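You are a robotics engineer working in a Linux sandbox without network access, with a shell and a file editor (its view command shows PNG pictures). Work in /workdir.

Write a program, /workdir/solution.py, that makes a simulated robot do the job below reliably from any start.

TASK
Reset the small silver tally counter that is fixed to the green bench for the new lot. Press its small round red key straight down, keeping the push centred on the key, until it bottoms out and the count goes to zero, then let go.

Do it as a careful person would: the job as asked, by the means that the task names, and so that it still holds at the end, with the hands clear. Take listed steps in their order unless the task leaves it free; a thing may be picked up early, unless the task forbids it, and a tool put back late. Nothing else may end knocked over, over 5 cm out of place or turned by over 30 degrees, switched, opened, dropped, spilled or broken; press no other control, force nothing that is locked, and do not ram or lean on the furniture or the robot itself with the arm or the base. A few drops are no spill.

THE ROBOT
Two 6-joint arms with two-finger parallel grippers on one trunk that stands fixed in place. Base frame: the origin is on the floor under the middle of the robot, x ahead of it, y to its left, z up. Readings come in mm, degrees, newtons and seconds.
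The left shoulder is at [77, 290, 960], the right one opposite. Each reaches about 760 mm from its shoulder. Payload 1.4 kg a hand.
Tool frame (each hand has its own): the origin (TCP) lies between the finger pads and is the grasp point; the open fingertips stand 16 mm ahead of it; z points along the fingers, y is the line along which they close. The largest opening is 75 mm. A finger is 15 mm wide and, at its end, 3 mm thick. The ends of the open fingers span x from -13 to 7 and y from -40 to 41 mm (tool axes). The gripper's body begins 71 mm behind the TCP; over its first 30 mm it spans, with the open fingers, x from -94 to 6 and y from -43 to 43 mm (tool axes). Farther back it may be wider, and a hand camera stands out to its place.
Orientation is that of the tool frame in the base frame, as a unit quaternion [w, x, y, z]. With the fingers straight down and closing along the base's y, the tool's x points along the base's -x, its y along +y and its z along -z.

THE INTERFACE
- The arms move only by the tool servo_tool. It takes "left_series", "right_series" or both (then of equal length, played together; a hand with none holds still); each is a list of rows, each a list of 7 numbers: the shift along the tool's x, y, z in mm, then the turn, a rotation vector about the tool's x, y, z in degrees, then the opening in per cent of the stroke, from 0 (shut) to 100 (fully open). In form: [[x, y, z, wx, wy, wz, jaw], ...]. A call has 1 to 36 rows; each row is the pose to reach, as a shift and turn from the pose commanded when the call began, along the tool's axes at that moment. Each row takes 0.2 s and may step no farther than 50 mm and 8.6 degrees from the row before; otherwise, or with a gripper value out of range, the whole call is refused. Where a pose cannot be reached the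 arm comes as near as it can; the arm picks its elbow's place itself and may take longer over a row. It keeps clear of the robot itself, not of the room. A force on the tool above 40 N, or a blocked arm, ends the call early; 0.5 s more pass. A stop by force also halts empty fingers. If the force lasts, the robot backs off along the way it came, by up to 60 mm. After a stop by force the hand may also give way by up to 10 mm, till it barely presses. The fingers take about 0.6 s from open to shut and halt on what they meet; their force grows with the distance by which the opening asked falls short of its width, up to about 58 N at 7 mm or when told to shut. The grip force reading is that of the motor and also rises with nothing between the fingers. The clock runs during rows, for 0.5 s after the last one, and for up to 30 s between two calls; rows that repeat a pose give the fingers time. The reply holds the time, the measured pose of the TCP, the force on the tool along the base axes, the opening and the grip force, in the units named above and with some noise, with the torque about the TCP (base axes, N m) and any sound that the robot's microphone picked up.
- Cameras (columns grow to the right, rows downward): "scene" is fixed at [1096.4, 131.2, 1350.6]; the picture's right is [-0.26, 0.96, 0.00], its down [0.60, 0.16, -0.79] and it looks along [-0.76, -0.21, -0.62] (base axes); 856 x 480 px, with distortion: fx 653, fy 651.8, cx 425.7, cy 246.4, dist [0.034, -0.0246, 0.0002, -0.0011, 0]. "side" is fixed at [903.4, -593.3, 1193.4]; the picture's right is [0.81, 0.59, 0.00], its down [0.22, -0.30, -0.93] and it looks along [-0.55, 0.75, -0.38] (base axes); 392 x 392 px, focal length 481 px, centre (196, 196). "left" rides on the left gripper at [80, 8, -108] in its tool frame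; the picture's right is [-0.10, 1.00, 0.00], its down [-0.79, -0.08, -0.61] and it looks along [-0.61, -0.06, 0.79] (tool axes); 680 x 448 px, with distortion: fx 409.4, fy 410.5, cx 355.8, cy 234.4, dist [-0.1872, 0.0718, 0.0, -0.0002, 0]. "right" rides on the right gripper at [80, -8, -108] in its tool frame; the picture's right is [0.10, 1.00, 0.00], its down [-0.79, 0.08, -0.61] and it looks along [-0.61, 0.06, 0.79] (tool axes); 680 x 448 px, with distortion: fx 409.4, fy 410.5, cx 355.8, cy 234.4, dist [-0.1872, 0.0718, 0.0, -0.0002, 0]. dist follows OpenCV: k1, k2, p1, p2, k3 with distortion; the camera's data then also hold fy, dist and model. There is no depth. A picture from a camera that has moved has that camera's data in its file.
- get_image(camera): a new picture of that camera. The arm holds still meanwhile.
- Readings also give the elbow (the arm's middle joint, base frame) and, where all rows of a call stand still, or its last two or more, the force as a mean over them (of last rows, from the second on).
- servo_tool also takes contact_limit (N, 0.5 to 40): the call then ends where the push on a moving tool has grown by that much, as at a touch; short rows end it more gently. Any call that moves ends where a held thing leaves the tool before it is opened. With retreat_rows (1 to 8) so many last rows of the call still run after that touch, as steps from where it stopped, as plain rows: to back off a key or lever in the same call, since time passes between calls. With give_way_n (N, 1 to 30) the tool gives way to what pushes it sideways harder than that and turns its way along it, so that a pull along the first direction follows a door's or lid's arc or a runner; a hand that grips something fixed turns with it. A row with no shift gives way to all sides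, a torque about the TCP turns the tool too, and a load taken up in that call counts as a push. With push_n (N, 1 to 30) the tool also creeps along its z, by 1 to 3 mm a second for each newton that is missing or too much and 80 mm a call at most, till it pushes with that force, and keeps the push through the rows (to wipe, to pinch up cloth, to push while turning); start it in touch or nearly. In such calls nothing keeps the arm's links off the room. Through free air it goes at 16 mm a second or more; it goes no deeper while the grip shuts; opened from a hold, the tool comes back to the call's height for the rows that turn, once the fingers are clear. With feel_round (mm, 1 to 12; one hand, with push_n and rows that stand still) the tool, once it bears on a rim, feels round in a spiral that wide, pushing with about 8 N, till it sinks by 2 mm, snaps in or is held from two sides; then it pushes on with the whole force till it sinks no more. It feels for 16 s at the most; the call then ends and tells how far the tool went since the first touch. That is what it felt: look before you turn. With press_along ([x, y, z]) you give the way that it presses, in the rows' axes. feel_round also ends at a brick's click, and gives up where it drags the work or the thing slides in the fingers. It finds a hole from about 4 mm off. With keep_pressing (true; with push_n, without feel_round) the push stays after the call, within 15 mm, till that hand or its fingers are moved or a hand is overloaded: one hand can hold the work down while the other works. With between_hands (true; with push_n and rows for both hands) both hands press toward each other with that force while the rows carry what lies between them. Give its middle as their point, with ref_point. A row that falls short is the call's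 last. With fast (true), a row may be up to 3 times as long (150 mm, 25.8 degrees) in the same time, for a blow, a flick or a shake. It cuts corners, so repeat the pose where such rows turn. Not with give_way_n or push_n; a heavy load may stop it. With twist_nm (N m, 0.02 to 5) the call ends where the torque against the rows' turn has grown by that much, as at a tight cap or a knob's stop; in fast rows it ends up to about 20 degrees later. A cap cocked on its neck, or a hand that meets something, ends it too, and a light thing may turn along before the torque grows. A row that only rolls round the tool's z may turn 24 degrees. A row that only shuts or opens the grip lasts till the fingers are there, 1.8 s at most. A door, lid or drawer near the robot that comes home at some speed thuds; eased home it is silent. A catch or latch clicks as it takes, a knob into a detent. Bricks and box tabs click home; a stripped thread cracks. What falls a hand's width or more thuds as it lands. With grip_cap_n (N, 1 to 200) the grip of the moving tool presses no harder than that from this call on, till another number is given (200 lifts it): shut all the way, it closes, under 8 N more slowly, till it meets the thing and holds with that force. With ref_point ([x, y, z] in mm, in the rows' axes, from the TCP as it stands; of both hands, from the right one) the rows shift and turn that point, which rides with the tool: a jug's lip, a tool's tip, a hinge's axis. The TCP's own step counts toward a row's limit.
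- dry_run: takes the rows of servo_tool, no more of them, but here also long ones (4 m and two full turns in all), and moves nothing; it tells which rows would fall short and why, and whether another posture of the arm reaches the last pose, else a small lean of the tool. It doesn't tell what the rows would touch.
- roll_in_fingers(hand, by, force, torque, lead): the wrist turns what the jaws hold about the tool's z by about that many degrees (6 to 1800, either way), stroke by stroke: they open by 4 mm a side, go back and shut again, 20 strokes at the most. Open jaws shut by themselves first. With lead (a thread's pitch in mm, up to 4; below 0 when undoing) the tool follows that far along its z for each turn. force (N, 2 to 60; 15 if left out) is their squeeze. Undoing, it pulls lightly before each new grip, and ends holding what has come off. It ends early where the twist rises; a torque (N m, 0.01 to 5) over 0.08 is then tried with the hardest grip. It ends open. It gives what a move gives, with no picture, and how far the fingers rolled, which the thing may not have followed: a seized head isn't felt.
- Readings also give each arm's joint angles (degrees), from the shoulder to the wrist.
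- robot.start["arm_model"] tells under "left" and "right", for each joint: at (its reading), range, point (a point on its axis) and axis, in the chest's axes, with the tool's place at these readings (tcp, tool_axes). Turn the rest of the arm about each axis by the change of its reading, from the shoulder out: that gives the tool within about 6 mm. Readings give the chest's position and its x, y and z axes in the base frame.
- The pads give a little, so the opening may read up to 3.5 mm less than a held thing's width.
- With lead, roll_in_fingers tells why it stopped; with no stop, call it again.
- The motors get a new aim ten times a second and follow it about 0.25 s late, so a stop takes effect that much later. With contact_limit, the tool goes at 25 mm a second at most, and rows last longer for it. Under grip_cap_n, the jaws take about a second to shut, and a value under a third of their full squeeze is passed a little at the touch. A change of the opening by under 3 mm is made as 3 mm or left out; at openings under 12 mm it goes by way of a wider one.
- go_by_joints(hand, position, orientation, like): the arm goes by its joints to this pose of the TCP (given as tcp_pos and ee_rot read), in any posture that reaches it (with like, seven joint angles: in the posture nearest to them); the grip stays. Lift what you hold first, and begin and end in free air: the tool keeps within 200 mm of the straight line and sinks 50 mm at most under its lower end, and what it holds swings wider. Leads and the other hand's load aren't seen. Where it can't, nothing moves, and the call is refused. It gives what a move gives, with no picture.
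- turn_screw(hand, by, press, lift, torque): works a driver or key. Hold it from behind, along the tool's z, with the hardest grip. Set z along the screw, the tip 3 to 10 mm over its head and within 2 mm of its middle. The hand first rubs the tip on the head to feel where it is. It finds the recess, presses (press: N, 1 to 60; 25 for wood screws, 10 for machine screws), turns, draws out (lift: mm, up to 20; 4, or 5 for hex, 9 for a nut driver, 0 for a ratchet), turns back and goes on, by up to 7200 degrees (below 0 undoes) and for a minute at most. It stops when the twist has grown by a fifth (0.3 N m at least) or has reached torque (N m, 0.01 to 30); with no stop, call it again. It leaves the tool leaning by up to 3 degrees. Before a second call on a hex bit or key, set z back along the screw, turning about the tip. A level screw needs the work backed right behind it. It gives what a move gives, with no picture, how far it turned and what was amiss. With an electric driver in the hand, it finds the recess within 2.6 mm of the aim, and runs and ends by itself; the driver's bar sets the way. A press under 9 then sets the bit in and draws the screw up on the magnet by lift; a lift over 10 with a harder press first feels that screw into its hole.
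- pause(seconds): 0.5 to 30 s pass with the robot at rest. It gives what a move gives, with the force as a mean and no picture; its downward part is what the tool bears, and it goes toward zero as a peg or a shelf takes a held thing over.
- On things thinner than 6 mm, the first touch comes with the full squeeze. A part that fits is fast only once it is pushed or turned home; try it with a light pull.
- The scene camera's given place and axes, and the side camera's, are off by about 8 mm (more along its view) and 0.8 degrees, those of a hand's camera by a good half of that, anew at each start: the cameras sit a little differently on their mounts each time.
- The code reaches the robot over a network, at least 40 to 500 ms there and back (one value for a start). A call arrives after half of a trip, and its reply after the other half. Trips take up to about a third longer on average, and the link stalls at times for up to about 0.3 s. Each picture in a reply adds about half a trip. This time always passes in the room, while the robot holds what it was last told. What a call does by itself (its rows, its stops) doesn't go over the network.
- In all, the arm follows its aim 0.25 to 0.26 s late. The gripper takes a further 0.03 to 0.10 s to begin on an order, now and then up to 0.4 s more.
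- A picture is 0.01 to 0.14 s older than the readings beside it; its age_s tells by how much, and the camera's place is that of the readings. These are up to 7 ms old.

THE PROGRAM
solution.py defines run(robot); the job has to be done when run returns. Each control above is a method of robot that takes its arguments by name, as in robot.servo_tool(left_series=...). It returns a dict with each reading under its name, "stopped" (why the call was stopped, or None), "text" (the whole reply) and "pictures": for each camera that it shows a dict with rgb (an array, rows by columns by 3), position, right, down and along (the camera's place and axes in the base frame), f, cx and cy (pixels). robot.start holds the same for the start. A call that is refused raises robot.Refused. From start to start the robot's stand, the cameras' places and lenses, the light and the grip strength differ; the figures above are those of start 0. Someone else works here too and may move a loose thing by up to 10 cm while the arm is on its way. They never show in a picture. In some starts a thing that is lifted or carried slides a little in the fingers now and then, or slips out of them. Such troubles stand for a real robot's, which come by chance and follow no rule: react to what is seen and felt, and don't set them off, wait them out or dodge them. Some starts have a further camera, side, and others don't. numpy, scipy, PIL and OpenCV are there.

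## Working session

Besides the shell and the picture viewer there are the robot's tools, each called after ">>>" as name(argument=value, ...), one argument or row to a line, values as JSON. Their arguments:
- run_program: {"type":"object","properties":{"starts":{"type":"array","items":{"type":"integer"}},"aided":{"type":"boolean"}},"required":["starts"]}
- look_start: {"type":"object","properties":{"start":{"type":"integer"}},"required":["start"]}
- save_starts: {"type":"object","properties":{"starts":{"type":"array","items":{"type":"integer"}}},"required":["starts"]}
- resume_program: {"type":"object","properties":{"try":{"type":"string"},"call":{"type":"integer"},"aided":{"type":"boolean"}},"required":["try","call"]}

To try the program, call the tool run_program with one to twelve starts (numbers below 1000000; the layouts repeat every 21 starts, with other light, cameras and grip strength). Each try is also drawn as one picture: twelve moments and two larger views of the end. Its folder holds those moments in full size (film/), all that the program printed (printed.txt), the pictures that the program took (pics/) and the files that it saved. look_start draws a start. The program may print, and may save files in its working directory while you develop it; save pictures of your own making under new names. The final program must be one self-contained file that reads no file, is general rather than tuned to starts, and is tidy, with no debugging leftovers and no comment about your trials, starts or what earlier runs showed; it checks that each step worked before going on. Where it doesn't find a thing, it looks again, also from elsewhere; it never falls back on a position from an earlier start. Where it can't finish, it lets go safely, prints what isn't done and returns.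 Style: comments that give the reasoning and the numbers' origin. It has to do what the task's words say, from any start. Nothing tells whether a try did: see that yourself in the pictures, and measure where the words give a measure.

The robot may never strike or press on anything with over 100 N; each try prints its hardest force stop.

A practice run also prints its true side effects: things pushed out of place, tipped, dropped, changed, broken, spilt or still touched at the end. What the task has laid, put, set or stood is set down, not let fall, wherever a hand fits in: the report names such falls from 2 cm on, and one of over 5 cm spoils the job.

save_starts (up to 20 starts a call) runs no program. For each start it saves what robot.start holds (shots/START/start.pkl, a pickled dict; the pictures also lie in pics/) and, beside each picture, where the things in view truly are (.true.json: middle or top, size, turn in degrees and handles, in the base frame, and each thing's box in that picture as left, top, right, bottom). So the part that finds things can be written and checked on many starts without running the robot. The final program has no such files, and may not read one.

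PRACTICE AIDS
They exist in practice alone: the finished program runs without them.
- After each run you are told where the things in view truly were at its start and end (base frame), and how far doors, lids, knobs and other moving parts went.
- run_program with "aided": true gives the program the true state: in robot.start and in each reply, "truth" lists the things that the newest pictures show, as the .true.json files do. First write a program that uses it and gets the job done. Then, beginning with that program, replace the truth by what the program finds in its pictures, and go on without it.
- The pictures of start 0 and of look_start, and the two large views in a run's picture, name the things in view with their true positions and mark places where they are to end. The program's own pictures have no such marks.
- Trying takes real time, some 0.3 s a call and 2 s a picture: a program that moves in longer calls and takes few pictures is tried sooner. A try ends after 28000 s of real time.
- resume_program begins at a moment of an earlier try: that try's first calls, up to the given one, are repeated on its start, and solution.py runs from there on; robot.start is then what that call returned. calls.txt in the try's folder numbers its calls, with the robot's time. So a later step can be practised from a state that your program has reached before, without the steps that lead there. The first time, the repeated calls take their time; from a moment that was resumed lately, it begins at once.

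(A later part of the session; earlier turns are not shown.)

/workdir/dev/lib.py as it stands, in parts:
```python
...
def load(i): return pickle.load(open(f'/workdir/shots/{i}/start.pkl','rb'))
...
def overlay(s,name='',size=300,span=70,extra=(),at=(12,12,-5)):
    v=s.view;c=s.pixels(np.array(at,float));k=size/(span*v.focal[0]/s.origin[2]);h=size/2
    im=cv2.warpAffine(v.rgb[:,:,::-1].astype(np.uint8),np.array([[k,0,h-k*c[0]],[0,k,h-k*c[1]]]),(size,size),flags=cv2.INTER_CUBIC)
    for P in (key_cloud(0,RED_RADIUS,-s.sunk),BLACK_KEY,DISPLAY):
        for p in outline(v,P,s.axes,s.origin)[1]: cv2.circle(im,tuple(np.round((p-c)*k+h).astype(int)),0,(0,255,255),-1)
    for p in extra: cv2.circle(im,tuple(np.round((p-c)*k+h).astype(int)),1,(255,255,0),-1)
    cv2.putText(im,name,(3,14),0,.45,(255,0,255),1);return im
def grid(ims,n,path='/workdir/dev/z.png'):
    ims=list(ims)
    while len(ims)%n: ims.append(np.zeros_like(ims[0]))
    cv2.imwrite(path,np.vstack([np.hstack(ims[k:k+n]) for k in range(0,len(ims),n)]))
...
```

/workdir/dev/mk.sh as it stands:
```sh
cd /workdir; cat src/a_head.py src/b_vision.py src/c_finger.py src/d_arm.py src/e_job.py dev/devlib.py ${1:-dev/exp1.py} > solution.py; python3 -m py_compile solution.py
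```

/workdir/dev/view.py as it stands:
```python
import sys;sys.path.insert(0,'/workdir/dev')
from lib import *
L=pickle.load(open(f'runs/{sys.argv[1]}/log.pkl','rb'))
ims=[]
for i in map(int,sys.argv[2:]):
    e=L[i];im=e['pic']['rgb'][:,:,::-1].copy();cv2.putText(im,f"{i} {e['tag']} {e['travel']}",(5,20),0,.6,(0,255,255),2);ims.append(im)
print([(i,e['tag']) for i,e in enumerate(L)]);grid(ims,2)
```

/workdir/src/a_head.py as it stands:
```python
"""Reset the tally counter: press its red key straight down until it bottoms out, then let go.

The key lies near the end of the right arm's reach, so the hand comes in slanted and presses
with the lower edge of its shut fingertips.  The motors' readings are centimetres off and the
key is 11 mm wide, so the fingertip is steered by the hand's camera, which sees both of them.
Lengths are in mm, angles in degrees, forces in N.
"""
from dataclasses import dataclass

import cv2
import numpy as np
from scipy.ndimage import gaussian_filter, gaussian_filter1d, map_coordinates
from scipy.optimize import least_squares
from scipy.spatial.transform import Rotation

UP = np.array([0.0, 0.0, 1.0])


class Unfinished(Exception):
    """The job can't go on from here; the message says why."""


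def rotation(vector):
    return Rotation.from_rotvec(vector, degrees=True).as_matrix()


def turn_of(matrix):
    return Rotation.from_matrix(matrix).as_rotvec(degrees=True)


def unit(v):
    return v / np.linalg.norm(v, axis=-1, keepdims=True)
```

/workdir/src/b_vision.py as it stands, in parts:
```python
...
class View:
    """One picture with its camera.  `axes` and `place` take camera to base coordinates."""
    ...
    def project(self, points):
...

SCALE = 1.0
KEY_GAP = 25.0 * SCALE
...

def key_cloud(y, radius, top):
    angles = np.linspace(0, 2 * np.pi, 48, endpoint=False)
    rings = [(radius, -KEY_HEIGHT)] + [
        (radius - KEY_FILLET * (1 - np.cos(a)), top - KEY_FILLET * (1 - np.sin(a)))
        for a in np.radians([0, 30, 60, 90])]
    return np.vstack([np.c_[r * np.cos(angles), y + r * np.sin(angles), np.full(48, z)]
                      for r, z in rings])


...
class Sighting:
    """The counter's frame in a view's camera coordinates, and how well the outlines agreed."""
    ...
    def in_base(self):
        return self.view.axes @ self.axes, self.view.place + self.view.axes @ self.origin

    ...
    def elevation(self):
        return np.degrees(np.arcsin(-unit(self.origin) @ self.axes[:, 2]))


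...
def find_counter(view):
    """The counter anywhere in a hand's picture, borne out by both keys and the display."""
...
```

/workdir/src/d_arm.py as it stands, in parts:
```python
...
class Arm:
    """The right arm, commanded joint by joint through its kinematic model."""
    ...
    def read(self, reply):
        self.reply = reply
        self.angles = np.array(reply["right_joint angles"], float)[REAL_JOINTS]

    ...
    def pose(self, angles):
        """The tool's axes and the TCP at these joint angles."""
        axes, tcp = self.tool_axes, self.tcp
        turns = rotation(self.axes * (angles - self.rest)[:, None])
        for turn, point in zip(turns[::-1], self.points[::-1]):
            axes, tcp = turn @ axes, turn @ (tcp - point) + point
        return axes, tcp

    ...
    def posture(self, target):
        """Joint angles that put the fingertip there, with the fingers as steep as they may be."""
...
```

>>> run_program(
  starts=[1,2],
  aided=true,
)

```text
start 1: the program crashed; ended at 83 s after 116 calls; force stops 0; side effects: counter zero is still touched; picture: runs/011_start1/film.png
truly, at the start (base frame, mm): zero key middle [737.0, -34.0, 824.0], slid to -0.0 (shut 0.0, open 5.0)
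truly, at the end (base frame, mm): zero key middle [737.0, -34.0, 824.0], slid to 0.6 (shut 0.0, open 5.0); count key middle [737.0, -9.0, 824.0], slid to -0.0 (shut 0.0, open 5.0); sponge middle [920.0, 50.0, 796.0]; blue wiping cloth middle [815.0, 180.0, 783.0], its own corners [[751.0, 237.0, 781.0], [750.0, 231.0, 783.0], [753.0, 231.0, 784.0], [756.0, 236.0, 786.0]], 27% lying open; kitchen scale tare button middle [958.0, 155.0, 799.0], slid to -0.0 (shut 0.0, open 2.0); hand brush middle [770.0, -310.0, 919.0], turned -87.0 degrees; top drawer middle [626.0, 225.0, 650.0], slid to 0.0 (shut 0.0, open 380.0); plastic offcut middle [750.0, 331.0, 783.0], turned -87.0 degrees; small spray bottle middle [1120.0, 15.0, 892.0], turned 170.0 degrees; kitchen scale middle [1070.0, 230.0, 789.0], turned -90.0 degrees; small spray bottle trigger middle [1150.0, 9.0, 960.0], turned to -0.0 degrees (shut 0.0, open 20.0); middle drawer middle [626.0, 225.0, 507.0], slid to 0.0 (shut 0.0, open 380.0)
truly, parts that move: zero key slides from 0 (shut) to 5 (open) mm: -0 at the start, -0 to 1.4 on the way, 0.6 at the end; count key slides from 0 (shut) to 5 (open) mm: -0 at the start, -0 to -0 on the way, -0 at the end; kitchen scale tare button slides from 0 (shut) to 2 (open) mm: -0 at the start, -0 to -0 on the way, -0 at the end; top drawer slides from 0 (shut) to 380 (open) mm: 0 at the start, 0 to 0 on the way, 0 at the end; small spray bottle trigger turns from 0 (shut) to 20 (open) degrees: -0 at the start, -0 to -0 on the way, -0 at the end; middle drawer slides from 0 (shut) to 380 (open) mm: 0 at the start, 0 to 0 on the way, 0 at the end
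0.21  0.53] Fz 3.4
44 nudge off [ 7.24 -0.89 10.18] sunk -0.20 [-0.0, -0.0] agr [0.95 0.8  0.  ] el 6 rot [-2.7  0.2  4.8] q [73.8 41.8  0.  90.3] lead [ 1.12 -0.2  -0.01  0.23] Fz 1.8
45 nudge off [ 6.41 -0.3   2.93] sunk -0.08 [-0.0, -0.0] agr [0.96 0.71 0.  ] el 4 rot [-2.5 -0.3  4.9] q [74.3 41.8 -0.1 89.9] lead [ 1.02 -0.2   0.   -0.04] Fz 0.6
46 nudge off [ 5.85 -0.4  -0.24] sunk -0.05 [-0.0, -0.0] agr [0.89 0.8  0.  ] el 3 rot [-2.6 -0.4  5. ] q [74.7 41.8 -0.2 89.8] lead [ 0.94 -0.2   0.56 -0.05] Fz 1.6
47 nudge off [ 5.85 -0.39 -0.26] sunk -0.04 [-0.0, -0.0] agr [0.87 0.81 0.  ] el 3 rot [-2.5 -0.3  5. ] q [74.7 41.8 -0.2 89.8] lead [ 1.2  -0.2   0.65 -0.35] Fz 1.9
48 nudge off [ 6.29 -0.31 -0.38] sunk -0.05 [-0.0, -0.0] agr [0.8  0.79 0.  ] el 3 rot [-2.6 -0.3  5. ] q [74.7 41.9 -0.4 89.8] lead [ 1.46 -0.3   0.95 -0.48] Fz 2.7
49 nudge off [ 6.39 -0.15 -0.52] sunk -0.03 [-0.0, -0.0] agr [0.86 0.8  0.  ] el 3 rot [-2.6 -0.1  5.1] q [74.9 41.5 -0.2 89.9] lead [ 1.31  0.1   1.08 -0.72] Fz 2.7
50 nudge off [ 6.37 -0.12 -0.5 ] sunk -0.08 [-0.0, -0.0] agr [0.84 0.83 0.  ] el 3 rot [-2.6  0.   5.1] q [75.  41.4 -0.1 89.6] lead [ 1.2   0.2   1.41 -0.53] Fz 2.8
51 nudge off [ 6.46 -0.12 -1.03] sunk 0.38 [0.4, -0.0] agr [0.82 0.82 0.  ] el 2 rot [-2.7 -0.   5.2] q [74.9 41.7 -0.4 89.6] lead [ 1.3  -0.1   2.12 -0.63] Fz 2.1
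52 nudge off [ 5.78 -0.17 -0.27] sunk -0.02 [-0.0, -0.0] agr [0.89 0.81 0.  ] el 3 rot [-2.6 -0.1  5.2] q [74.8 41.2  0.5 89.6] lead [-0.69  0.4   1.72 -0.73] Fz -1.3
53 nudge off [ 5.92 -0.15  0.15] sunk -0.57 [1.4, -0.0] agr [0.85 0.51 0.  ] el 5 rot [-3.  -1.6  5.5] q [74.9 41.8 -0.4 89.5] lead [ 0.88 -0.2   2.74 -0.7 ] Fz 1.2
54 nudge off [ 5.96 -0.13  0.29] sunk -0.60 [1.1, -0.0] agr [0.84 0.51 0.  ] el 5 rot [-3.1 -2.1  5.7] q [74.9 41.8 -0.4 89.4] lead [ 1.2  -0.2   2.89 -0.67] Fz 1.7
Traceback (most recent call last):
  File "solution.py", line 594, in run
    try: run2(robot)
         ~~~~^^^^^^^
  File "solution.py", line 615, in run2
    G.nudge(.9*(sink*z-o))
    ~~~~~~~^^^^^^^^^^^^^^^
  File "solution.py", line 553, in nudge
    self.observe()
    ~~~~~~~~~~~~^^
  File "solution.py", line 536, in observe
    raise Unfinished("the counter was lost from view")
<run_path>.Unfinished: the counter was lost from view

start 2: the program ran to its end; ended at 220 s after 332 calls; force stops 0; side effects: none; picture: runs/011_start2/film.png
truly, at the start (base frame, mm): zero key middle [687.0, -34.0, 824.0], slid to -0.0 (shut 0.0, open 5.0); count key middle [687.0, -9.0, 824.0], slid to -0.0 (shut 0.0, open 5.0); top drawer middle [576.0, 225.0, 650.0], slid to 0.0 (shut 0.0, open 380.0)
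truly, at the end (base frame, mm): zero key middle [687.0, -34.0, 824.0], slid to -0.0 (shut 0.0, open 5.0); count key middle [687.0, -9.0, 824.0], slid to -0.0 (shut 0.0, open 5.0); sponge middle [870.0, 50.0, 796.0]; hand brush middle [720.0, -310.0, 919.0], turned -87.0 degrees; blue wiping cloth middle [765.0, 180.0, 783.0], its own corners [[701.0, 237.0, 781.0], [700.0, 231.0, 783.0], [703.0, 231.0, 784.0], [706.0, 236.0, 786.0]], 27% lying open; kitchen scale tare button middle [908.0, 155.0, 799.0], slid to -0.0 (shut 0.0, open 2.0); top drawer middle [576.0, 225.0, 650.0], slid to 0.0 (shut 0.0, open 380.0); dustpan middle [940.0, -320.0, 912.0], turned -90.0 degrees; small spray bottle middle [1070.0, 15.0, 892.0], turned 170.0 degrees
truly, parts that move: zero key slides from 0 (shut) to 5 (open) mm: -0 at the start, -0 to 4.2 on the way, -0 at the end; count key slides from 0 (shut) to 5 (open) mm: -0 at the start, -0 to -0 on the way, -0 at the end; top drawer slides from 0 (shut) to 380 (open) mm: 0 at the start, 0 to 0 on the way, 0 at the end; kitchen scale tare button slides from 0 (shut) to 2 (open) mm: -0 at the start, -0 to -0 on the way, -0 at the end; small spray bottle trigger turns from 0 (shut) to 20 (open) degrees: -0 at the start, -0 to -0 on the way, -0 at the end; middle drawer slides from 0 (shut) to 380 (open) mm: 0 at the start, 0 to 0 on the way, 0 at the end
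 0.75  0.06  0.18 -0.1 ] Fz 0.2
150 nudge off [0.2  6.58 5.76] sunk 0.08 [-0.0, -0.0] agr [1.   0.91 1.  ] el 21 rot [ 3.9 -6.6 -0.2] q [67.4 40.1 19.3 88.1] lead [ 0.84 -0.74  1.01  0.02] Fz 0.5
151 nudge off [-1.69  5.73  1.39] sunk 0.06 [-0.0, -0.0] agr [1.   0.92 1.  ] el 20 rot [ 4.  -6.7 -0.3] q [68.1 39.4 20.3 88.3] lead [ 0.47 -0.04  0.24  0.21] Fz 0.3
152 nudge off [-0.07  5.04  1.09] sunk 0.09 [-0.0, -0.0] agr [1.   0.91 1.  ] el 20 rot [ 3.9 -6.6 -0.2] q [68.6 38.5 20.6 88.7] lead [ 0.52  0.86 -0.12  0.02] Fz 0.7
153 nudge off [0.09 5.71 0.17] sunk 0.09 [-0.0, -0.0] agr [1.   0.91 1.  ] el 19 rot [ 4.  -6.6 -0.3] q [68.6 38.8 20.2 88.6] lead [ 0.64  0.56  1.03 -0.26] Fz 1.9
154 nudge off [-1.12  6.29 -0.45] sunk 2.36 [-0.0, -0.0] agr [0.87 0.91 0.94] el 19 rot [ 3.9 -6.7 -0.3] q [68.4 38.9 20.3 88.3] lead [-0.69  0.46  1.48  0.06] Fz -1.0
RESULT [-1.5  5. ] [-1.12  6.29 -0.45] 2.3632497057914743 top at 1.91
155 nudge off [-11.09   3.63   2.26] sunk -0.21 [-0.0, -0.0] agr [1.   0.89 1.  ] el 21 rot [ 4.1 -6.8 -0.5] q [67.3 39.3 23.3 88.2] lead [-1.43  0.06  0.2   0.27] Fz -2.7
156 nudge off [ 2.15  7.4  14.33] sunk 0.07 [-0.0, -0.0] agr [1.   0.94 1.  ] el 24 rot [ 4.1 -6.7 -0.3] q [66.7 39.9 19.6 88.5] lead [-0.89 -0.54  0.17  0.23] Fz -0.4
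157 nudge off [ 1.41  8.3  11.89] sunk 0.04 [-0.0, -0.0] agr [1.  0.9 1. ] el 23 rot [ 4.1 -6.5 -0.4] q [66.9 40.4 18.9 88.2] lead [ 0.88 -1.04  0.78 -0.15] Fz 0.8
158 nudge off [ 1.38  8.27 11.91] sunk 0.03 [-0.0, -0.0] agr [1.   0.91 1.  ] el 23 rot [ 4.1 -6.6 -0.3] q [66.9 40.4 19.1 88.1] lead [ 1.25 -1.04  0.65  0.03] Fz 1.1
159 nudge off [0.27 7.9  8.66] sunk 0.00 [-0.0, -0.0] agr [1.   0.91 1.  ] el 22 rot [ 4.1 -6.6 -0.4] q [67.1 40.5 19.1 88.1] lead [ 1.42 -1.14  0.7   0.11] Fz 0.4
160 nudge off [-0.77  7.53  1.86] sunk 0.06 [-0.0, -0.0] agr [1.  0.9 1. ] el 19 rot [ 4.  -6.6 -0.3] q [67.6 40.7 18.8 88.2] lead [ 1.32 -1.34  0.95  0.23] Fz 0.6
161 nudge off [-0.31  6.75 -0.06] sunk 2.12 [-0.0, -0.0] agr [0.83 0.85 0.94] el 19 rot [ 3.9 -6.6 -0.3] q [68.  40.2 19.1 88.5] lead [ 1.23 -0.84  0.86  0.12] Fz 0.7
RESULT [-1.5  6.5] [-0.31  6.75 -0.06] 2.115016145578778 top at 2.06
162 nudge off [-3.16  5.81 14.25] sunk 0.05 [-0.0, -0.0] agr [1.   0.95 1.  ] el 24 rot [ 4.1 -6.7 -0.3] q [66.3 39.8 21.4 88.6] lead [-0.77 -0.44  0.26  0.12] Fz -0.5
163 hover off [-61.08 -22.15  69.9 ] sunk -0.12 [-0.0, -0.0] agr [1. 1. 1.] el 36 rot [ 3.9 -6.4 -0.9] q [53.1 47.5 37.5 89.9] lead [-0.76  0.26  0.5   0.31] Fz 0.9
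```

```bash
cd /workdir && cat > dev/prof.py <<'E'
import sys;sys.path.insert(0,'/workdir/dev')
from lib import *
for run in sys.argv[1:]:
    L=pickle.load(open(f'runs/{run}/log.pkl','rb'));R=[]
    for i,e in enumerate(L):
        if 'off' in e and e['off'][2]+e['travel'][0]<2.3: R.append([i,*e['off'][:2],e['off'][2]+e['travel'][0],e['travel'][0],e['s'][2]])
    R=np.array(R);print(run,'i x y top travel est');print(R[np.argsort(R[:,1]+100*(abs(R[:,2])>2)*np.round(R[:,2]))])
E
python3 dev/prof.py 011_start2 011_start1; head -44 runs/011_start1/printed.txt | cut -c1-170; python3 dev/view.py 011_start1 3 5 50 53 >/dev/null
```

```text
011_start2 i x y top travel est
[[119.    -8.6   -6.03   1.39  -0.    -0.05]
 [131.    -1.01  -5.72   1.     0.4    0.44]
 [124.    -1.9   -5.24   1.39  -0.    -0.05]
 [125.    -1.74  -5.18   1.35  -0.     0.02]
 [126.    -1.62  -5.1    1.31   4.1    4.18]
 [115.    -0.21  -2.25   1.95  -0.     0.06]
 [118.    -0.09  -2.16   1.71   1.8    1.89]
 [117.     0.    -2.16   1.83   0.1    0.19]
 [116.     0.04  -2.15   1.88  -0.     0.1 ]
 [109.   -10.59   0.1   -1.27  -0.     0.15]
 [110.   -10.58   0.08  -1.34   0.2    0.42]
 [108.    -9.91   0.73   2.09  -0.     0.1 ]
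 [104.    -8.53  -0.02   0.05   0.7    0.79]
 [ 82.    -5.83   0.16   1.69  -0.     0.14]
 [ 97.    -5.78   0.67   1.63  -0.     0.02]
 [ 98.    -5.77   0.68   1.5    1.     1.09]
 [ 96.    -5.72   0.69   2.    -0.     0.07]
 [ 20.    -5.7   -1.74   2.26  -0.     0.17]
 [ 90.    -3.59   0.77   1.76   0.5    0.65]
 [ 89.    -3.46   0.79   1.96  -0.     0.11]
 [ 88.    -3.25   0.85   1.9   -0.     0.06]
 [ 74.    -2.64   1.17   1.99  -0.     0.09]
 [ 75.    -2.64   1.11   2.02  -0.     0.06]
 [ 77.    -2.58   1.08   1.74   1.     1.12]
 [ 76.    -2.53   1.1    1.91  -0.     0.12]
 [ 83.    -2.36   1.41   2.23  -0.     0.04]
 [ 13.     0.1    0.25   2.17  -0.     0.  ]
 [ 17.     0.56   0.62   1.92  -0.     0.03]
 [ 14.     0.72   0.47   1.97  -0.     0.02]
 [ 18.     0.9    0.73   1.95  -0.    -0.04]
 [ 29.     0.94  -0.28   1.87  -0.     0.04]
 [ 19.     1.62   1.05   1.55   2.8    2.86]
 [ 15.     2.29   1.08   2.23  -0.    -0.08]
 [ 28.     2.59   0.3    1.68   0.     0.03]
 [ 27.     2.96   0.43   1.59  -0.     0.02]
 [ 45.     3.39  -0.21   1.44  -0.     0.05]
 [ 25.     3.59   0.91   1.11   0.1    0.19]
 [ 26.     3.95   1.04   1.04  -0.    -0.  ]
 [ 30.     4.31   0.75   0.9   -0.    -0.02]
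 [ 43.     4.33   0.36   0.86  -0.    -0.02]
 [ 40.     4.33   0.4    0.92  -0.     0.03]
 [ 41.     4.49   0.45   0.74  -0.     0.03]
 [ 46.     4.97   0.39   0.21  -0.     0.04]
 [ 36.     5.13   0.82   0.72  -0.     0.02]
 [ 54.     5.16  -0.19   0.14  -0.     0.04]
 [ 32.     5.2    0.97  -0.49   1.     1.07]
 [ 44.     5.24   0.63  -0.15  -0.     0.03]
 [ 56.     5.47  -0.3    1.92  -0.     0.02]
 [ 67.     5.53  -0.06   0.17  -0.     0.07]
 [ 60.     5.78  -0.55  -0.82  -0.     0.04]
 [ 42.     5.79   0.9   -0.59  -0.     0.13]
 [ 62.     5.84  -0.54  -1.11   0.3    0.35]
 [ 52.     5.84   0.14  -0.34  -0.     0.1 ]
 [ 57.     6.04  -0.15  -0.92  -0.     0.1 ]
 [ 58.     6.04  -0.11  -1.11  -0.     0.09]
 [ 37.     6.34   1.3   -1.49   0.     0.14]
 [ 61.     6.39  -0.38  -1.62  -0.     0.1 ]
 [ 53.     6.46   0.36  -1.31  -0.     0.04]
 [ 47.     6.54   0.94  -1.41  -0.     0.12]
 [ 59.     6.6    0.    -1.64  -0.     0.03]
 [ 55.     7.09   0.34  -2.05  -0.     0.09]
 [ 68.     7.23  -0.28  -1.07  -0.     0.08]
 [ 66.     7.3    0.62  -2.11  -0.     0.05]
 [ 69.     7.36  -0.35  -2.46  -0.     0.08]
 [ 70.     7.96  -0.19  -3.06   1.1    1.28]
 [143.    -0.32   3.15   1.87  -0.     0.16]
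 [144.    -0.3    3.15   1.8   -0.     0.11]
 [145.    -0.06   3.23   1.63   0.1    0.18]
 [138.    -0.05   3.06   1.89  -0.     0.07]
 [146.    -0.01   3.27   1.6    0.4    0.51]
 [142.     0.4    3.4    1.89  -0.     0.07]
 [155.   -11.09   3.63   2.26  -0.    -0.21]
 [139.    -0.44   4.86   1.64  -0.     0.  ]
 [152.    -0.07   5.04   1.09  -0.     0.09]
 [151.    -1.69   5.73   1.39  -0.     0.06]
 [154.    -1.12   6.29  -0.45  -0.     2.36]
 [153.     0.09   5.71   0.17  -0.     0.09]
 [161.    -0.31   6.75  -0.06  -0.     2.12]
 [160.    -0.77   7.53   1.86  -0.     0.06]]
011_start1 i x y top travel est
[[13.   -3.94 -0.4   1.56 -0.   -0.31]
 [ 9.    0.74  0.44  1.51  0.3   0.08]
 [12.    0.85  0.51  1.45  0.6   0.45]
 [11.    0.89  0.52  1.53 -0.   -0.22]
 [10.    0.94  0.52  1.58 -0.   -0.29]
 [25.    2.04 -0.14  1.2   1.2   1.2 ]
 [24.    2.31 -0.12  1.23 -0.    0.13]
 [18.    3.01 -0.48  1.33 -0.   -0.15]
 [19.    3.15 -0.38  1.13 -0.   -0.04]
 [23.    3.16  0.01  1.11 -0.    0.04]
 [21.    3.43 -0.21  0.95 -0.   -0.05]
 [20.    3.45 -0.28  1.   -0.   -0.04]
 [22.    3.47 -0.29  1.01 -0.   -0.02]
 [36.    3.63 -0.23  0.87 -0.   -0.12]
 [31.    4.13 -0.45  0.67 -0.   -0.1 ]
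 [39.    4.82  0.24  0.35 -0.   -0.04]
 [35.    4.82 -0.03  0.37 -0.   -0.13]
 [37.    4.83  0.23  0.39 -0.   -0.04]
 [38.    4.91  0.27  0.32 -0.   -0.07]
 [32.    4.92 -0.07  0.31 -0.   -0.1 ]
 [40.    4.98  0.28  0.33 -0.   -0.07]
 [34.    5.54  0.17 -0.04 -0.   -0.06]
 [52.    5.78 -0.17 -0.27 -0.   -0.02]
 [47.    5.85 -0.39 -0.26 -0.   -0.04]
 [46.    5.85 -0.4  -0.24 -0.   -0.05]
 [53.    5.92 -0.15  1.55  1.4  -0.57]
 [33.    5.94  0.26 -0.26 -0.   -0.03]
 [54.    5.96 -0.13  1.39  1.1  -0.6 ]
 [48.    6.29 -0.31 -0.38 -0.   -0.05]
 [50.    6.37 -0.12 -0.5  -0.   -0.08]
 [49.    6.39 -0.15 -0.52 -0.   -0.03]
 [51.    6.46 -0.12 -0.63  0.4   0.38]]
fingers [-3.53 -1.98 -5.5  -0.49  0.28 -0.18  0.1   0.11] 0.9117647058823529
3 hover off [-67.11   2.17  87.65] sunk -0.71 [-0.0, -0.0] agr [1.   0.65 0.37] el 26 rot [0.9 8.6 6.9] q [60.7 37.5 30.4 89.7] lead [ 0.12  0.9  -0.79  0.09] Fz 1.7
4 hover off [-35.27  -9.65  54.49] sunk -0.65 [-0.0, -0.0] agr [1.   0.58 0.43] el 21 rot [0.2 6.4 6.8] q [65.5 39.3 21.2 90.1] lead [ 0.28  1.6  -1.27  0.11] Fz 2.1
5 hover off [-4.05 -5.04 21.62] sunk -0.64 [-0.0, -0.0] agr [0.96 0.69 0.  ] el 9 rot [-2.   4.8  7.1] q [71.6 40.5  7.2 90.1] lead [ 0.5   1.1  -1.15  0.01] Fz 1.9
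6 nudge off [-0.02 -1.18 12.3 ] sunk -0.51 [-0.0, -0.0] agr [0.94 0.7  0.  ] el 6 rot [-2.5  3.9  7.2] q [73.1 40.8  4.2 89.4] lead [ 0.45  0.8  -1.09 -0.61] Fz 0.9
7 nudge off [0.51 0.48 6.56] sunk -0.39 [-0.0, -0.0] agr [0.94 0.79 0.  ] el 4 rot [-2.5  2.7  7.2] q [73.7 40.8  3.4 88.8] lead [ 0.63  0.8  -0.97 -0.25] Fz 1.9
8 nudge off [0.51 0.38 2.36] sunk -0.35 [-0.0, -0.0] agr [0.94 0.79 0.  ] el 3 rot [-2.6  2.4  7.1] q [73.9 41.2  2.7 89. ] lead [ 0.82  0.4  -0.29  0.17] Fz 0.2
9 nudge off [0.74 0.44 1.21] sunk 0.08 [0.3, -0.0] agr [0.97 0.79 0.  ] el 3 rot [-2.7  2.   7. ] q [74.1 41.5  2.2 89.1] lead [0.93 0.1  1.   0.17] Fz 2.5
10 nudge off [0.94 0.52 1.58] sunk -0.29 [-0.0, -0.0] agr [0.9  0.75 0.  ] el 3 rot [-2.5  1.8  6.9] q [74.1 41.4  2.3 89. ] lead [1.15 0.2  1.23 0.37] Fz 0.7
11 nudge off [0.89 0.52 1.53] sunk -0.22 [-0.0, -0.0] agr [0.9  0.76 0.  ] el 3 rot [-2.5  1.7  6.9] q [74.1 41.4  2.3 89.1] lead [1.32 0.2  1.64 0.37] Fz 2.6
12 nudge off [0.85 0.51 0.85] sunk 0.45 [0.6, -0.0] agr [0.91 0.75 0.  ] el 3 rot [-2.6  1.5  6.7] q [74.3 41.2  2.6 89.1] lead [1.31 0.4  1.73 0.48] Fz 4.0
RESULT [0. 0.] [0.85 0.51 0.85] 0.44811765522267494 top at 1.30
13 nudge off [-3.94 -0.4   1.56] sunk -0.31 [-0.0, -0.0] agr [0.91 0.86 0.  ] el 5 rot [-2.6  1.5  6.6] q [73.4 41.2  4.6 88.9] lead [-1.29  0.4   0.81 -0.18] Fz -2.8
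14 nudge off [ 2.16  1.   10.42] sunk -0.22 [-0.0, -0.0] agr [0.95 0.79 0.  ] el 6 rot [-2.5  1.1  6.5] q [73.  42.1  1.6 89.2] lead [-0.87 -0.5   0.04  0.16] Fz -1.4
15 nudge off [ 6.92  0.71 16.07] sunk -0.08 [-0.0, -0.0] agr [0.96 0.66 0.  ] el 9 rot [-2.4  0.   6. ] q [73.1 42.   0.3 89.7] lead [ 1.02 -0.4   0.61  0.09] Fz 0.6
16 nudge off [ 2.61 -0.44  9.25] sunk -0.20 [-0.0, -0.0] agr [0.99 0.74 0.  ] el 7 rot [-2.5  0.4  5.8] q [73.1 42.2  1.6 89.6] lead [ 0.98 -0.6   0.6   0.27] Fz -0.3
17 nudge off [ 2.98 -0.25  7.29] sunk -0.34 [-0.0, -0.0] agr [0.97 0.82 0.  ] el 5 rot [-2.6  1.1  5.7] q [73.5 42.2  1.  89.6] lead [ 1.07 -0.6  -0.16  0.21] Fz 1.7
18 nudge off [ 3.01 -0.48  1.33] sunk -0.15 [-0.0, -0.0] agr [0.87 0.73 0.  ] el 4 rot [-2.5  0.2  5.7] q [74.  42.2  0.8 89.6] lead [ 0.96 -0.6  -0.03  0.16] Fz 1.6
19 nudge off [ 3.15 -0.38  1.13] sunk -0.04 [-0.0, -0.0] agr [0.9  0.75 0.  ] el 4 rot [-2.4 -0.4  5.8] q [74.1 42.1  0.8 89.5] lead [ 1.05 -0.5   0.59 -0.29] Fz 1.5
20 nudge off [ 3.45 -0.28  1.  ] sunk -0.04 [-0.0, -0.0] agr [0.89 0.75 0.  ] el 5 rot [-2.3 -0.6  5.8] q [74.2 41.8  1.1 89.5] lead [ 1.07 -0.2   0.64 -0.45] Fz 0.7
21 nudge off [ 3.43 -0.21  0.95] sunk -0.05 [-0.0, -0.0] agr [0.88 0.75 0.  ] el 4 rot [-2.5 -0.1  5.8] q [74.2 42.   0.7 89.5] lead [ 1.04 -0.4   1.55 -0.6 ] Fz 1.8
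22 nudge off [ 3.47 -0.29  1.01] sunk -0.02 [-0.0, -0.0] agr [0.87 0.76 0.  ] el 5 rot [-2.3 -0.6  5.8] q [74.2 41.8  1.1 89.5] lead [ 1.   -0.2   1.68 -0.74] Fz 1.3
23 nudge off [3.16 0.01 1.11] sunk 0.04 [-0.0, -0.0] agr [0.91 0.76 0.  ] el 5 rot [-2.1 -1.2  5.8] q [74.2 41.6  1.4 89.3] lead [ 0.95  0.    1.9  -0.7 ] Fz 0.7
24 nudge off [ 2.31 -0.12  1.23] sunk 0.13 [-0.0, -0.0] agr [0.91 0.68 0.  ] el 7 rot [-2.  -1.8  5.8] q [74.3 41.1  2.4 89.3] lead [ 0.98  0.5   1.31 -0.75] Fz 1.3
25 nudge off [ 2.04 -0.14  0.  ] sunk 1.20 [1.2, -0.0] agr [0.96 0.78 0.  ] el 5 rot [-2.2 -1.1  5.9] q [74.2 41.7  1.6 89.3] lead [ 1.44 -0.1   2.11 -0.79] Fz 2.7
RESULT [2. 0.] [ 2.04 -0.14  0.  ] 1.1984456943750148 top at 1.20
26 nudge off [-4.75 -0.56  2.67] sunk -0.16 [-0.0, -0.0] agr [0.95 0.8  0.  ] el 7 rot [-2.4 -0.1  5.7] q [73.  41.7  4.7 88.9] lead [-1.19 -0.1   0.53 -0.6 ] Fz -1.1
27 nudge off [ 6.78  2.05 17.  ] sunk -0.11 [-0.0, -0.0] agr [0.89 0.66 0.  ] el 10 rot [-2.3 -0.9  5.3] q [73.1 41.8  0.4 89.2] lead [ 1.   -0.2   0.11  0.33] Fz 0.8
28 nudge off [ 4.77 -0.12  9.15] sunk -0.17 [-0.0, -0.0] agr [0.97 0.75 0.  ] el 7 rot [-2.6  0.   5.2] q [73.7 41.3  1.5 89.7] lead [ 0.61  0.3  -0.34  0.42] Fz 0.8
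29 nudge off [ 4.58 -0.09  6.35] sunk -0.27 [-0.0, -0.0] agr [0.93 0.85 0.  ] el 5 rot [-2.7  0.7  5.1] q [74.  41.3  1.2 89.7] lead [ 0.82  0.3  -0.36  0.45] Fz 1.0
30 nudge off [ 5.31 -0.14  2.62] sunk -0.09 [-0.0, -0.0] agr [0.89 0.76 0.  ] el 5 rot [-2.4 -0.7  5.1] q [74.3 41.8  0.3 89.7] lead [ 0.93 -0.2   0.36  0.47] Fz 3.0
31 nudge off [ 4.13 -0.45  0.67] sunk -0.10 [-0.0, -0.0] agr [0.87 0.76 0.  ] el 4 rot [-2.6 -0.2  5.1] q [74.4 41.8  0.7 89.7] lead [ 1.09 -0.2   0.31  0.38] Fz 1.4
32 nudge off [ 4.92 -0.07  0.31] sunk -0.10 [-0.0, -0.0] agr [0.84 0.79 0.  ] el 3 rot [-2.6 -0.1  5.1] q [74.7 41.4  0.6 89.4] lead [ 1.18  0.2   0.33 -0.03] Fz 2.3
33 nudge off [ 5.94  0.26 -0.26] sunk -0.03 [-0.0, -0.0] agr [0.85 0.84 0.  ] el 3 rot [-2.6  0.1  5.1] q [75.1 40.7  0.7 89.4] lead [ 0.88  0.9   0.61 -0.11] Fz 3.8
34 nudge off [ 5.54  0.17 -0.04] sunk -0.06 [-0.0, -0.0] agr [0.85 0.88 0.  ] el 3 rot [-2.6  0.2  5.1] q [74.7 41.6  0.  89.4] lead [-0.78  0.    2.26 -0.16] Fz -1.4
35 nudge off [ 4.82 -0.03  0.37] sunk -0.13 [-0.0, -0.0] agr [0.82 0.83 0.  ] el 3 rot [-2.6  0.1  5.1] q [74.3 42.   0.1 89.5] lead [-0.66 -0.4   2.91 -0.32] Fz 0.0
36 nudge off [ 3.63 -0.23  0.87] sunk -0.12 [-0.0, -0.0] agr [0.92 0.77 0.  ] el 4 rot [-2.6  0.2  5.1] q [74.3 41.5  1.1 89.4] lead [ 0.82  0.1   2.25 -0.27] Fz 0.2
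37 nudge off [4.83 0.23 0.39] sunk -0.04 [-0.0, -0.0] agr [0.83 0.86 0.  ] el 3 rot [-2.7  0.3  5.1] q [74.4 42.3 -0.4 89.3] lead [ 1.16 -0.7   0.89 -0.2 ] Fz 1.9
38 nudge off [4.91 0.27 0.32] sunk -0.07 [-0.0, -0.0] agr [0.83 0.87 0.  ] el 3 rot [-2.6  0.1  5.1] q [74.4 42.4 -0.6 89.4] lead [ 1.28 -0.8   1.49 -0.29] Fz 0.0
39 nudge off [4.82 0.24 0.35] sunk -0.04 [-0.0, -0.0] agr [0.85 0.8  0.  ] el 3 rot [-2.6 -0.   5.2] q [74.5 42.1 -0.2 89.4] lead [ 1.25 -0.5   1.55 -0.27] Fz 1.6
40 nudge off [4.98 0.28 0.33] sunk -0.07 [-0.0, -0.0] agr [0.85 0.82 0.  ] el 3 rot [-2.5 -0.1  5.2] q [74.4 42.2 -0.3 89.4] lead [ 1.48 -0.6   2.04 -0.25] Fz 1.9
RESULT [4. 0.] [4.98 0.28 0.33] -0.07427648164193727 top at 0.25
41 nudge off [ 1.28 -0.11  7.84] sunk -0.20 [-0.0, -0.0] agr [0.96 0.73 0.  ] el 7 rot [-2.5  0.2  5.1] q [73.2 41.6  2.6 89.2] lead [-1.13  0.    0.52 -0.26] Fz -1.0
42 nudge off [ 7.36  1.85 15.68] sunk -0.06 [-0.0, -0.0] agr [0.9  0.68 0.  ] el 9 rot [-2.5 -0.8  4.9] q [73.3 41.8  0.1 89.4] lead [ 0.95 -0.2  -0.18  0.34] Fz 1.7
```

View /workdir/dev/z.png

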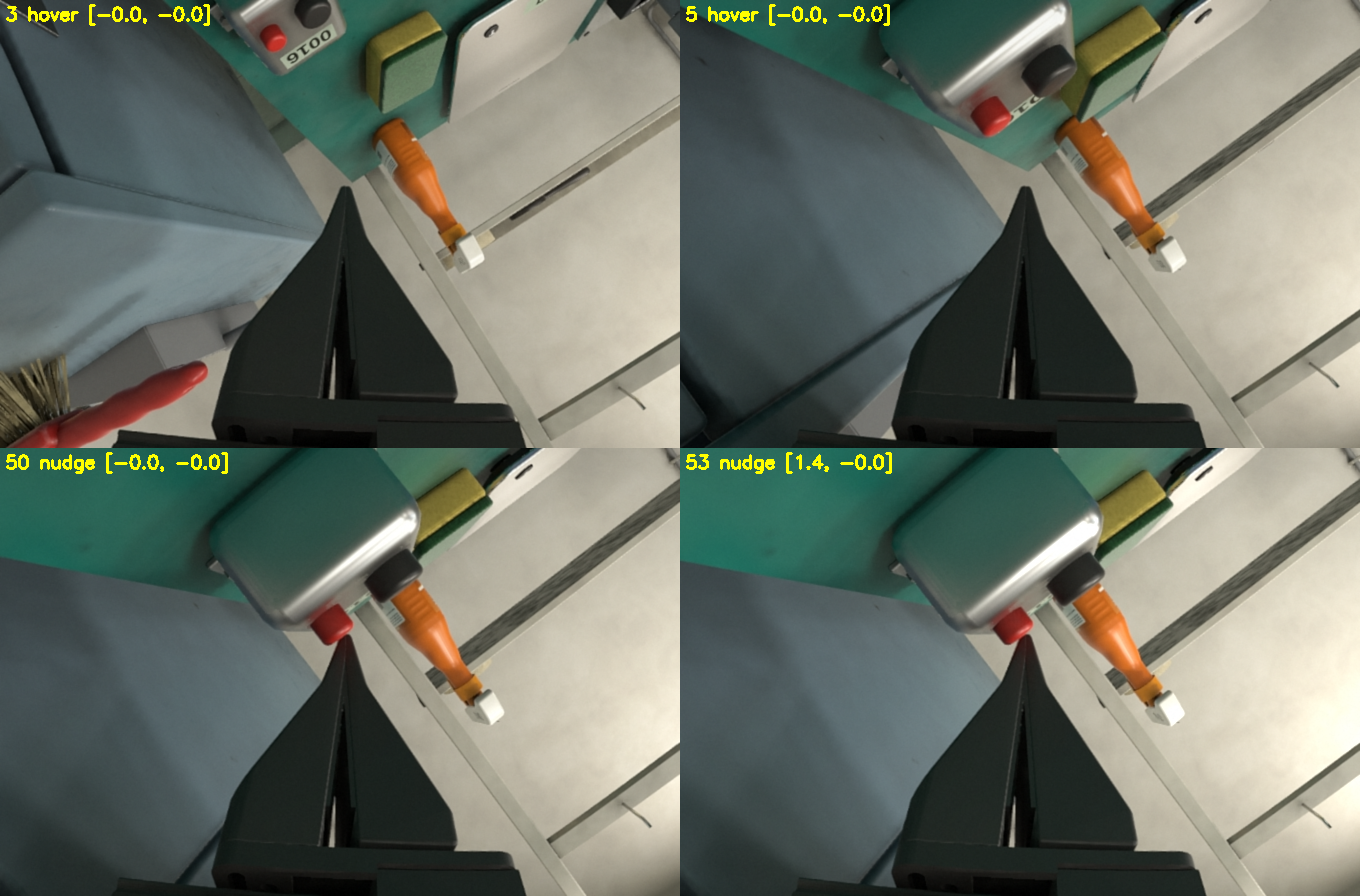

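```bash
cd /workdir && python3 - <<'E'
s=open('src/b_vision.py').read()
a=s.index('SCALE = 1.0');b=s.index('def key_cloud')
s=s[:a]+'''KEY_GAP = 24.7
RED_RADIUS, BLACK_RADIUS, KEY_FILLET = 5.62, 8.73, 1.33
KEY_HEIGHT = 8.7
KEY_STROKE = 5.0
DISPLAY_X, DISPLAY_Y, DISPLAY_Z = (24.17, 38.48), (-4.32, 31.49), -9.2


'''+s[b:]
open('src/b_vision.py','w').write(s)
E
cat > dev/t1.py <<'E'
import sys;sys.path.insert(0,'/workdir/dev')
from lib import *
L=pickle.load(open(f'runs/011_start1/log.pkl','rb'));ims=[]
for i in (0,1,3,4):
    v=View(L[i]['pic']);s=find_counter(v)
    if s: print(i,s.agreement,turn_of(s.in_base()[0]),s.in_base()[1],s.elevation());ims.append(overlay(s,str(i),340))
for i in (9,50,53,54):
    s=Sighting(View(L[i]['pic']),*L[i]['s']);ims.append(overlay(s,str(i),340,55))
grid(ims,4)
E
python3 dev/t1.py
```

```text
0 (1.0, 0.8918918918918919, 0.5882352941176471) [0.37 8.18 7.36] [740.37 -23.65 825.93] 25.572009540208505
1 (0.9642857142857143, 0.8648648648648649, 0.5882352941176471) [0.57 8.19 7.35] [740.78 -23.38 825.67] 25.668308756006617
3 (1.0, 1.0, 1.0) [-1.47 -1.64  3.65] [736.07 -41.33 829.84] 36.28509719398347
4 (1.0, 1.0, 1.0) [-1.83 -1.71  3.52] [735.34 -42.23 828.17] 29.0824981434227
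```

View /workdir/dev/z.png

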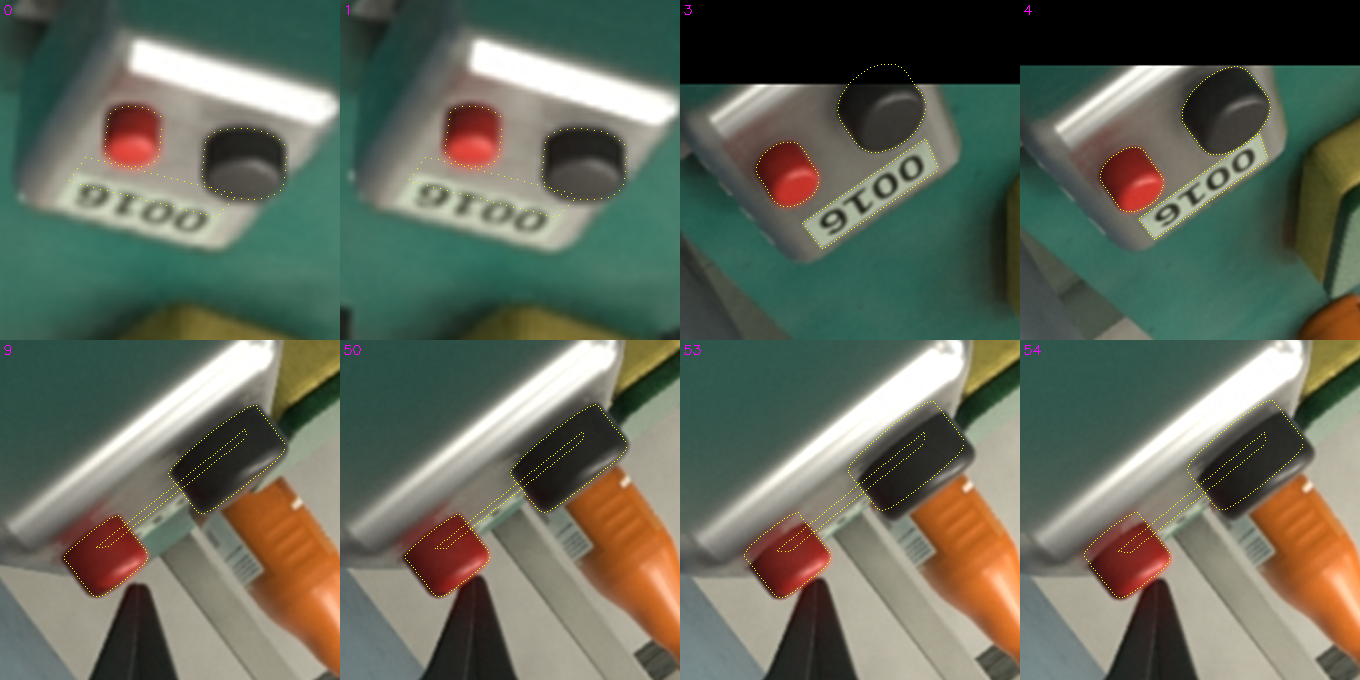

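```bash
cd /workdir && cat > dev/post.py <<'E'
import sys;sys.path.insert(0,'/workdir/dev')
from lib import *
exec(open('/workdir/src/d_arm.py').read())
class R: start=load(2)
A=Arm(R);V=View(R.start['pictures']['right'])
CAM=np.array([79.3,-7.3,-107]);AX=Rotation.from_matrix(np.c_[(0.0965,0.9953,0),(-0.787,0.0765,-0.612),(-0.6095,0.059,0.7906)]).as_matrix()
for b,h in ((130,110),(110,100),(100,80),(80,70),(70,60),(50,45),(30,35),(0,25),(0,0)):
  for key in ((737,-84,828),(737,-34,828),(687,-34,828)):
    key=np.array(key,float);ah=unit((key-A.points[0])*[1,1,0]);q=A.posture(key+h*UP-b*ah);a,p=A.pose(q);c=p+a@CAM
    k=(key-c)@a@AX
    print((b,h),key,q[:4].round(),'slope %.0f'%np.degrees(np.arcsin(-a[2,2])),'range %.0f'%np.linalg.norm(k),'el %.0f'%np.degrees(np.arcsin(unit(c-key)[2])),'px',V.project(k).round(),V.project((key+[0,25,0]-c)@a@AX).round())
E
python3 dev/post.py
```

```text
(130, 110) [737. -84. 828.] [14. 38. 70. 30.] slope 48 range 306 el 32 px [384.  83.] [415.  65.]
(130, 110) [737. -34. 828.] [18. 42. 62. 33.] slope 48 range 306 el 32 px [384.  83.] [415.  67.]
(130, 110) [687. -34. 828.] [20. 31. 82. 26.] slope 48 range 305 el 32 px [385.  82.] [415.  67.]
(110, 100) [737. -84. 828.] [15. 43. 63. 32.] slope 48 range 284 el 32 px [377.  84.] [410.  65.]
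(110, 100) [737. -34. 828.] [18. 49. 54. 36.] slope 48 range 284 el 32 px [377.  84.] [410.  67.]
(110, 100) [687. -34. 828.] [20. 36. 76. 27.] slope 48 range 284 el 32 px [377.  84.] [410.  67.]
(100, 80) [737. -84. 828.] [15. 47. 62. 30.] slope 48 range 265 el 30 px [383. 102.] [418.  82.]
(100, 80) [737. -34. 828.] [18. 52. 52. 34.] slope 48 range 265 el 30 px [383. 102.] [418.  84.]
(100, 80) [687. -34. 828.] [20. 39. 75. 24.] slope 48 range 265 el 30 px [384. 102.] [419.  84.]
(80, 70) [737. -84. 828.] [15. 53. 52. 32.] slope 48 range 243 el 30 px [375. 105.] [413.  84.]
(80, 70) [737. -34. 828.] [18. 60. 40. 38.] slope 48 range 243 el 30 px [375. 105.] [413.  85.]
(80, 70) [687. -34. 828.] [20. 44. 68. 26.] slope 48 range 243 el 30 px [376. 105.] [414.  86.]
(70, 60) [737. -84. 828.] [15. 57. 48. 33.] slope 48 range 230 el 29 px [375. 114.] [415.  91.]
(70, 60) [737. -34. 828.] [19. 61. 40. 35.] slope 46 range 230 el 28 px [371. 110.] [412.  89.]
(70, 60) [687. -34. 828.] [20. 47. 65. 26.] slope 48 range 230 el 29 px [375. 114.] [415.  93.]
(50, 45) [737. -84. 828.] [15. 63. 40. 33.] slope 46 range 206 el 27 px [366. 124.] [411.  98.]
(50, 45) [737. -34. 828.] [19. 64. 40. 28.] slope 43 range 204 el 24 px [360. 117.] [405.  92.]
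(50, 45) [687. -34. 828.] [20. 54. 57. 27.] slope 48 range 206 el 28 px [369. 126.] [414. 103.]
(30, 35) [737. -84. 828.] [15. 66. 40. 26.] slope 42 range 183 el 24 px [350. 126.] [399.  96.]
(30, 35) [737. -34. 828.] [19. 67. 40. 21.] slope 38 range 182 el 21 px [345. 121.] [394.  91.]
(30, 35) [687. -34. 828.] [20. 61. 45. 32.] slope 48 range 185 el 28 px [357. 133.] [407. 107.]
(0, 25) [737. -84. 828.] [15. 70. 40. 15.] slope 35 range 150 el 18 px [319. 133.] [378.  94.]
(0, 25) [737. -34. 828.] [19. 72. 40.  8.] slope 30 range 148 el 13 px [317. 133.] [375.  94.]
(0, 25) [687. -34. 828.] [20. 67. 40. 26.] slope 43 range 153 el 25 px [324. 134.] [383. 101.]
(0, 0) [737. -84. 828.] [15. 72. 40. 13.] slope 36 range 145 el 9 px [356. 191.] [416. 153.]
(0, 0) [737. -34. 828.] [19. 74. 40.  6.] slope 30 range 145 el 4 px [356. 191.] [415. 152.]
(0, 0) [687. -34. 828.] [20. 69. 40. 24.] slope 44 range 145 el 17 px [356. 191.] [418. 157.]
```

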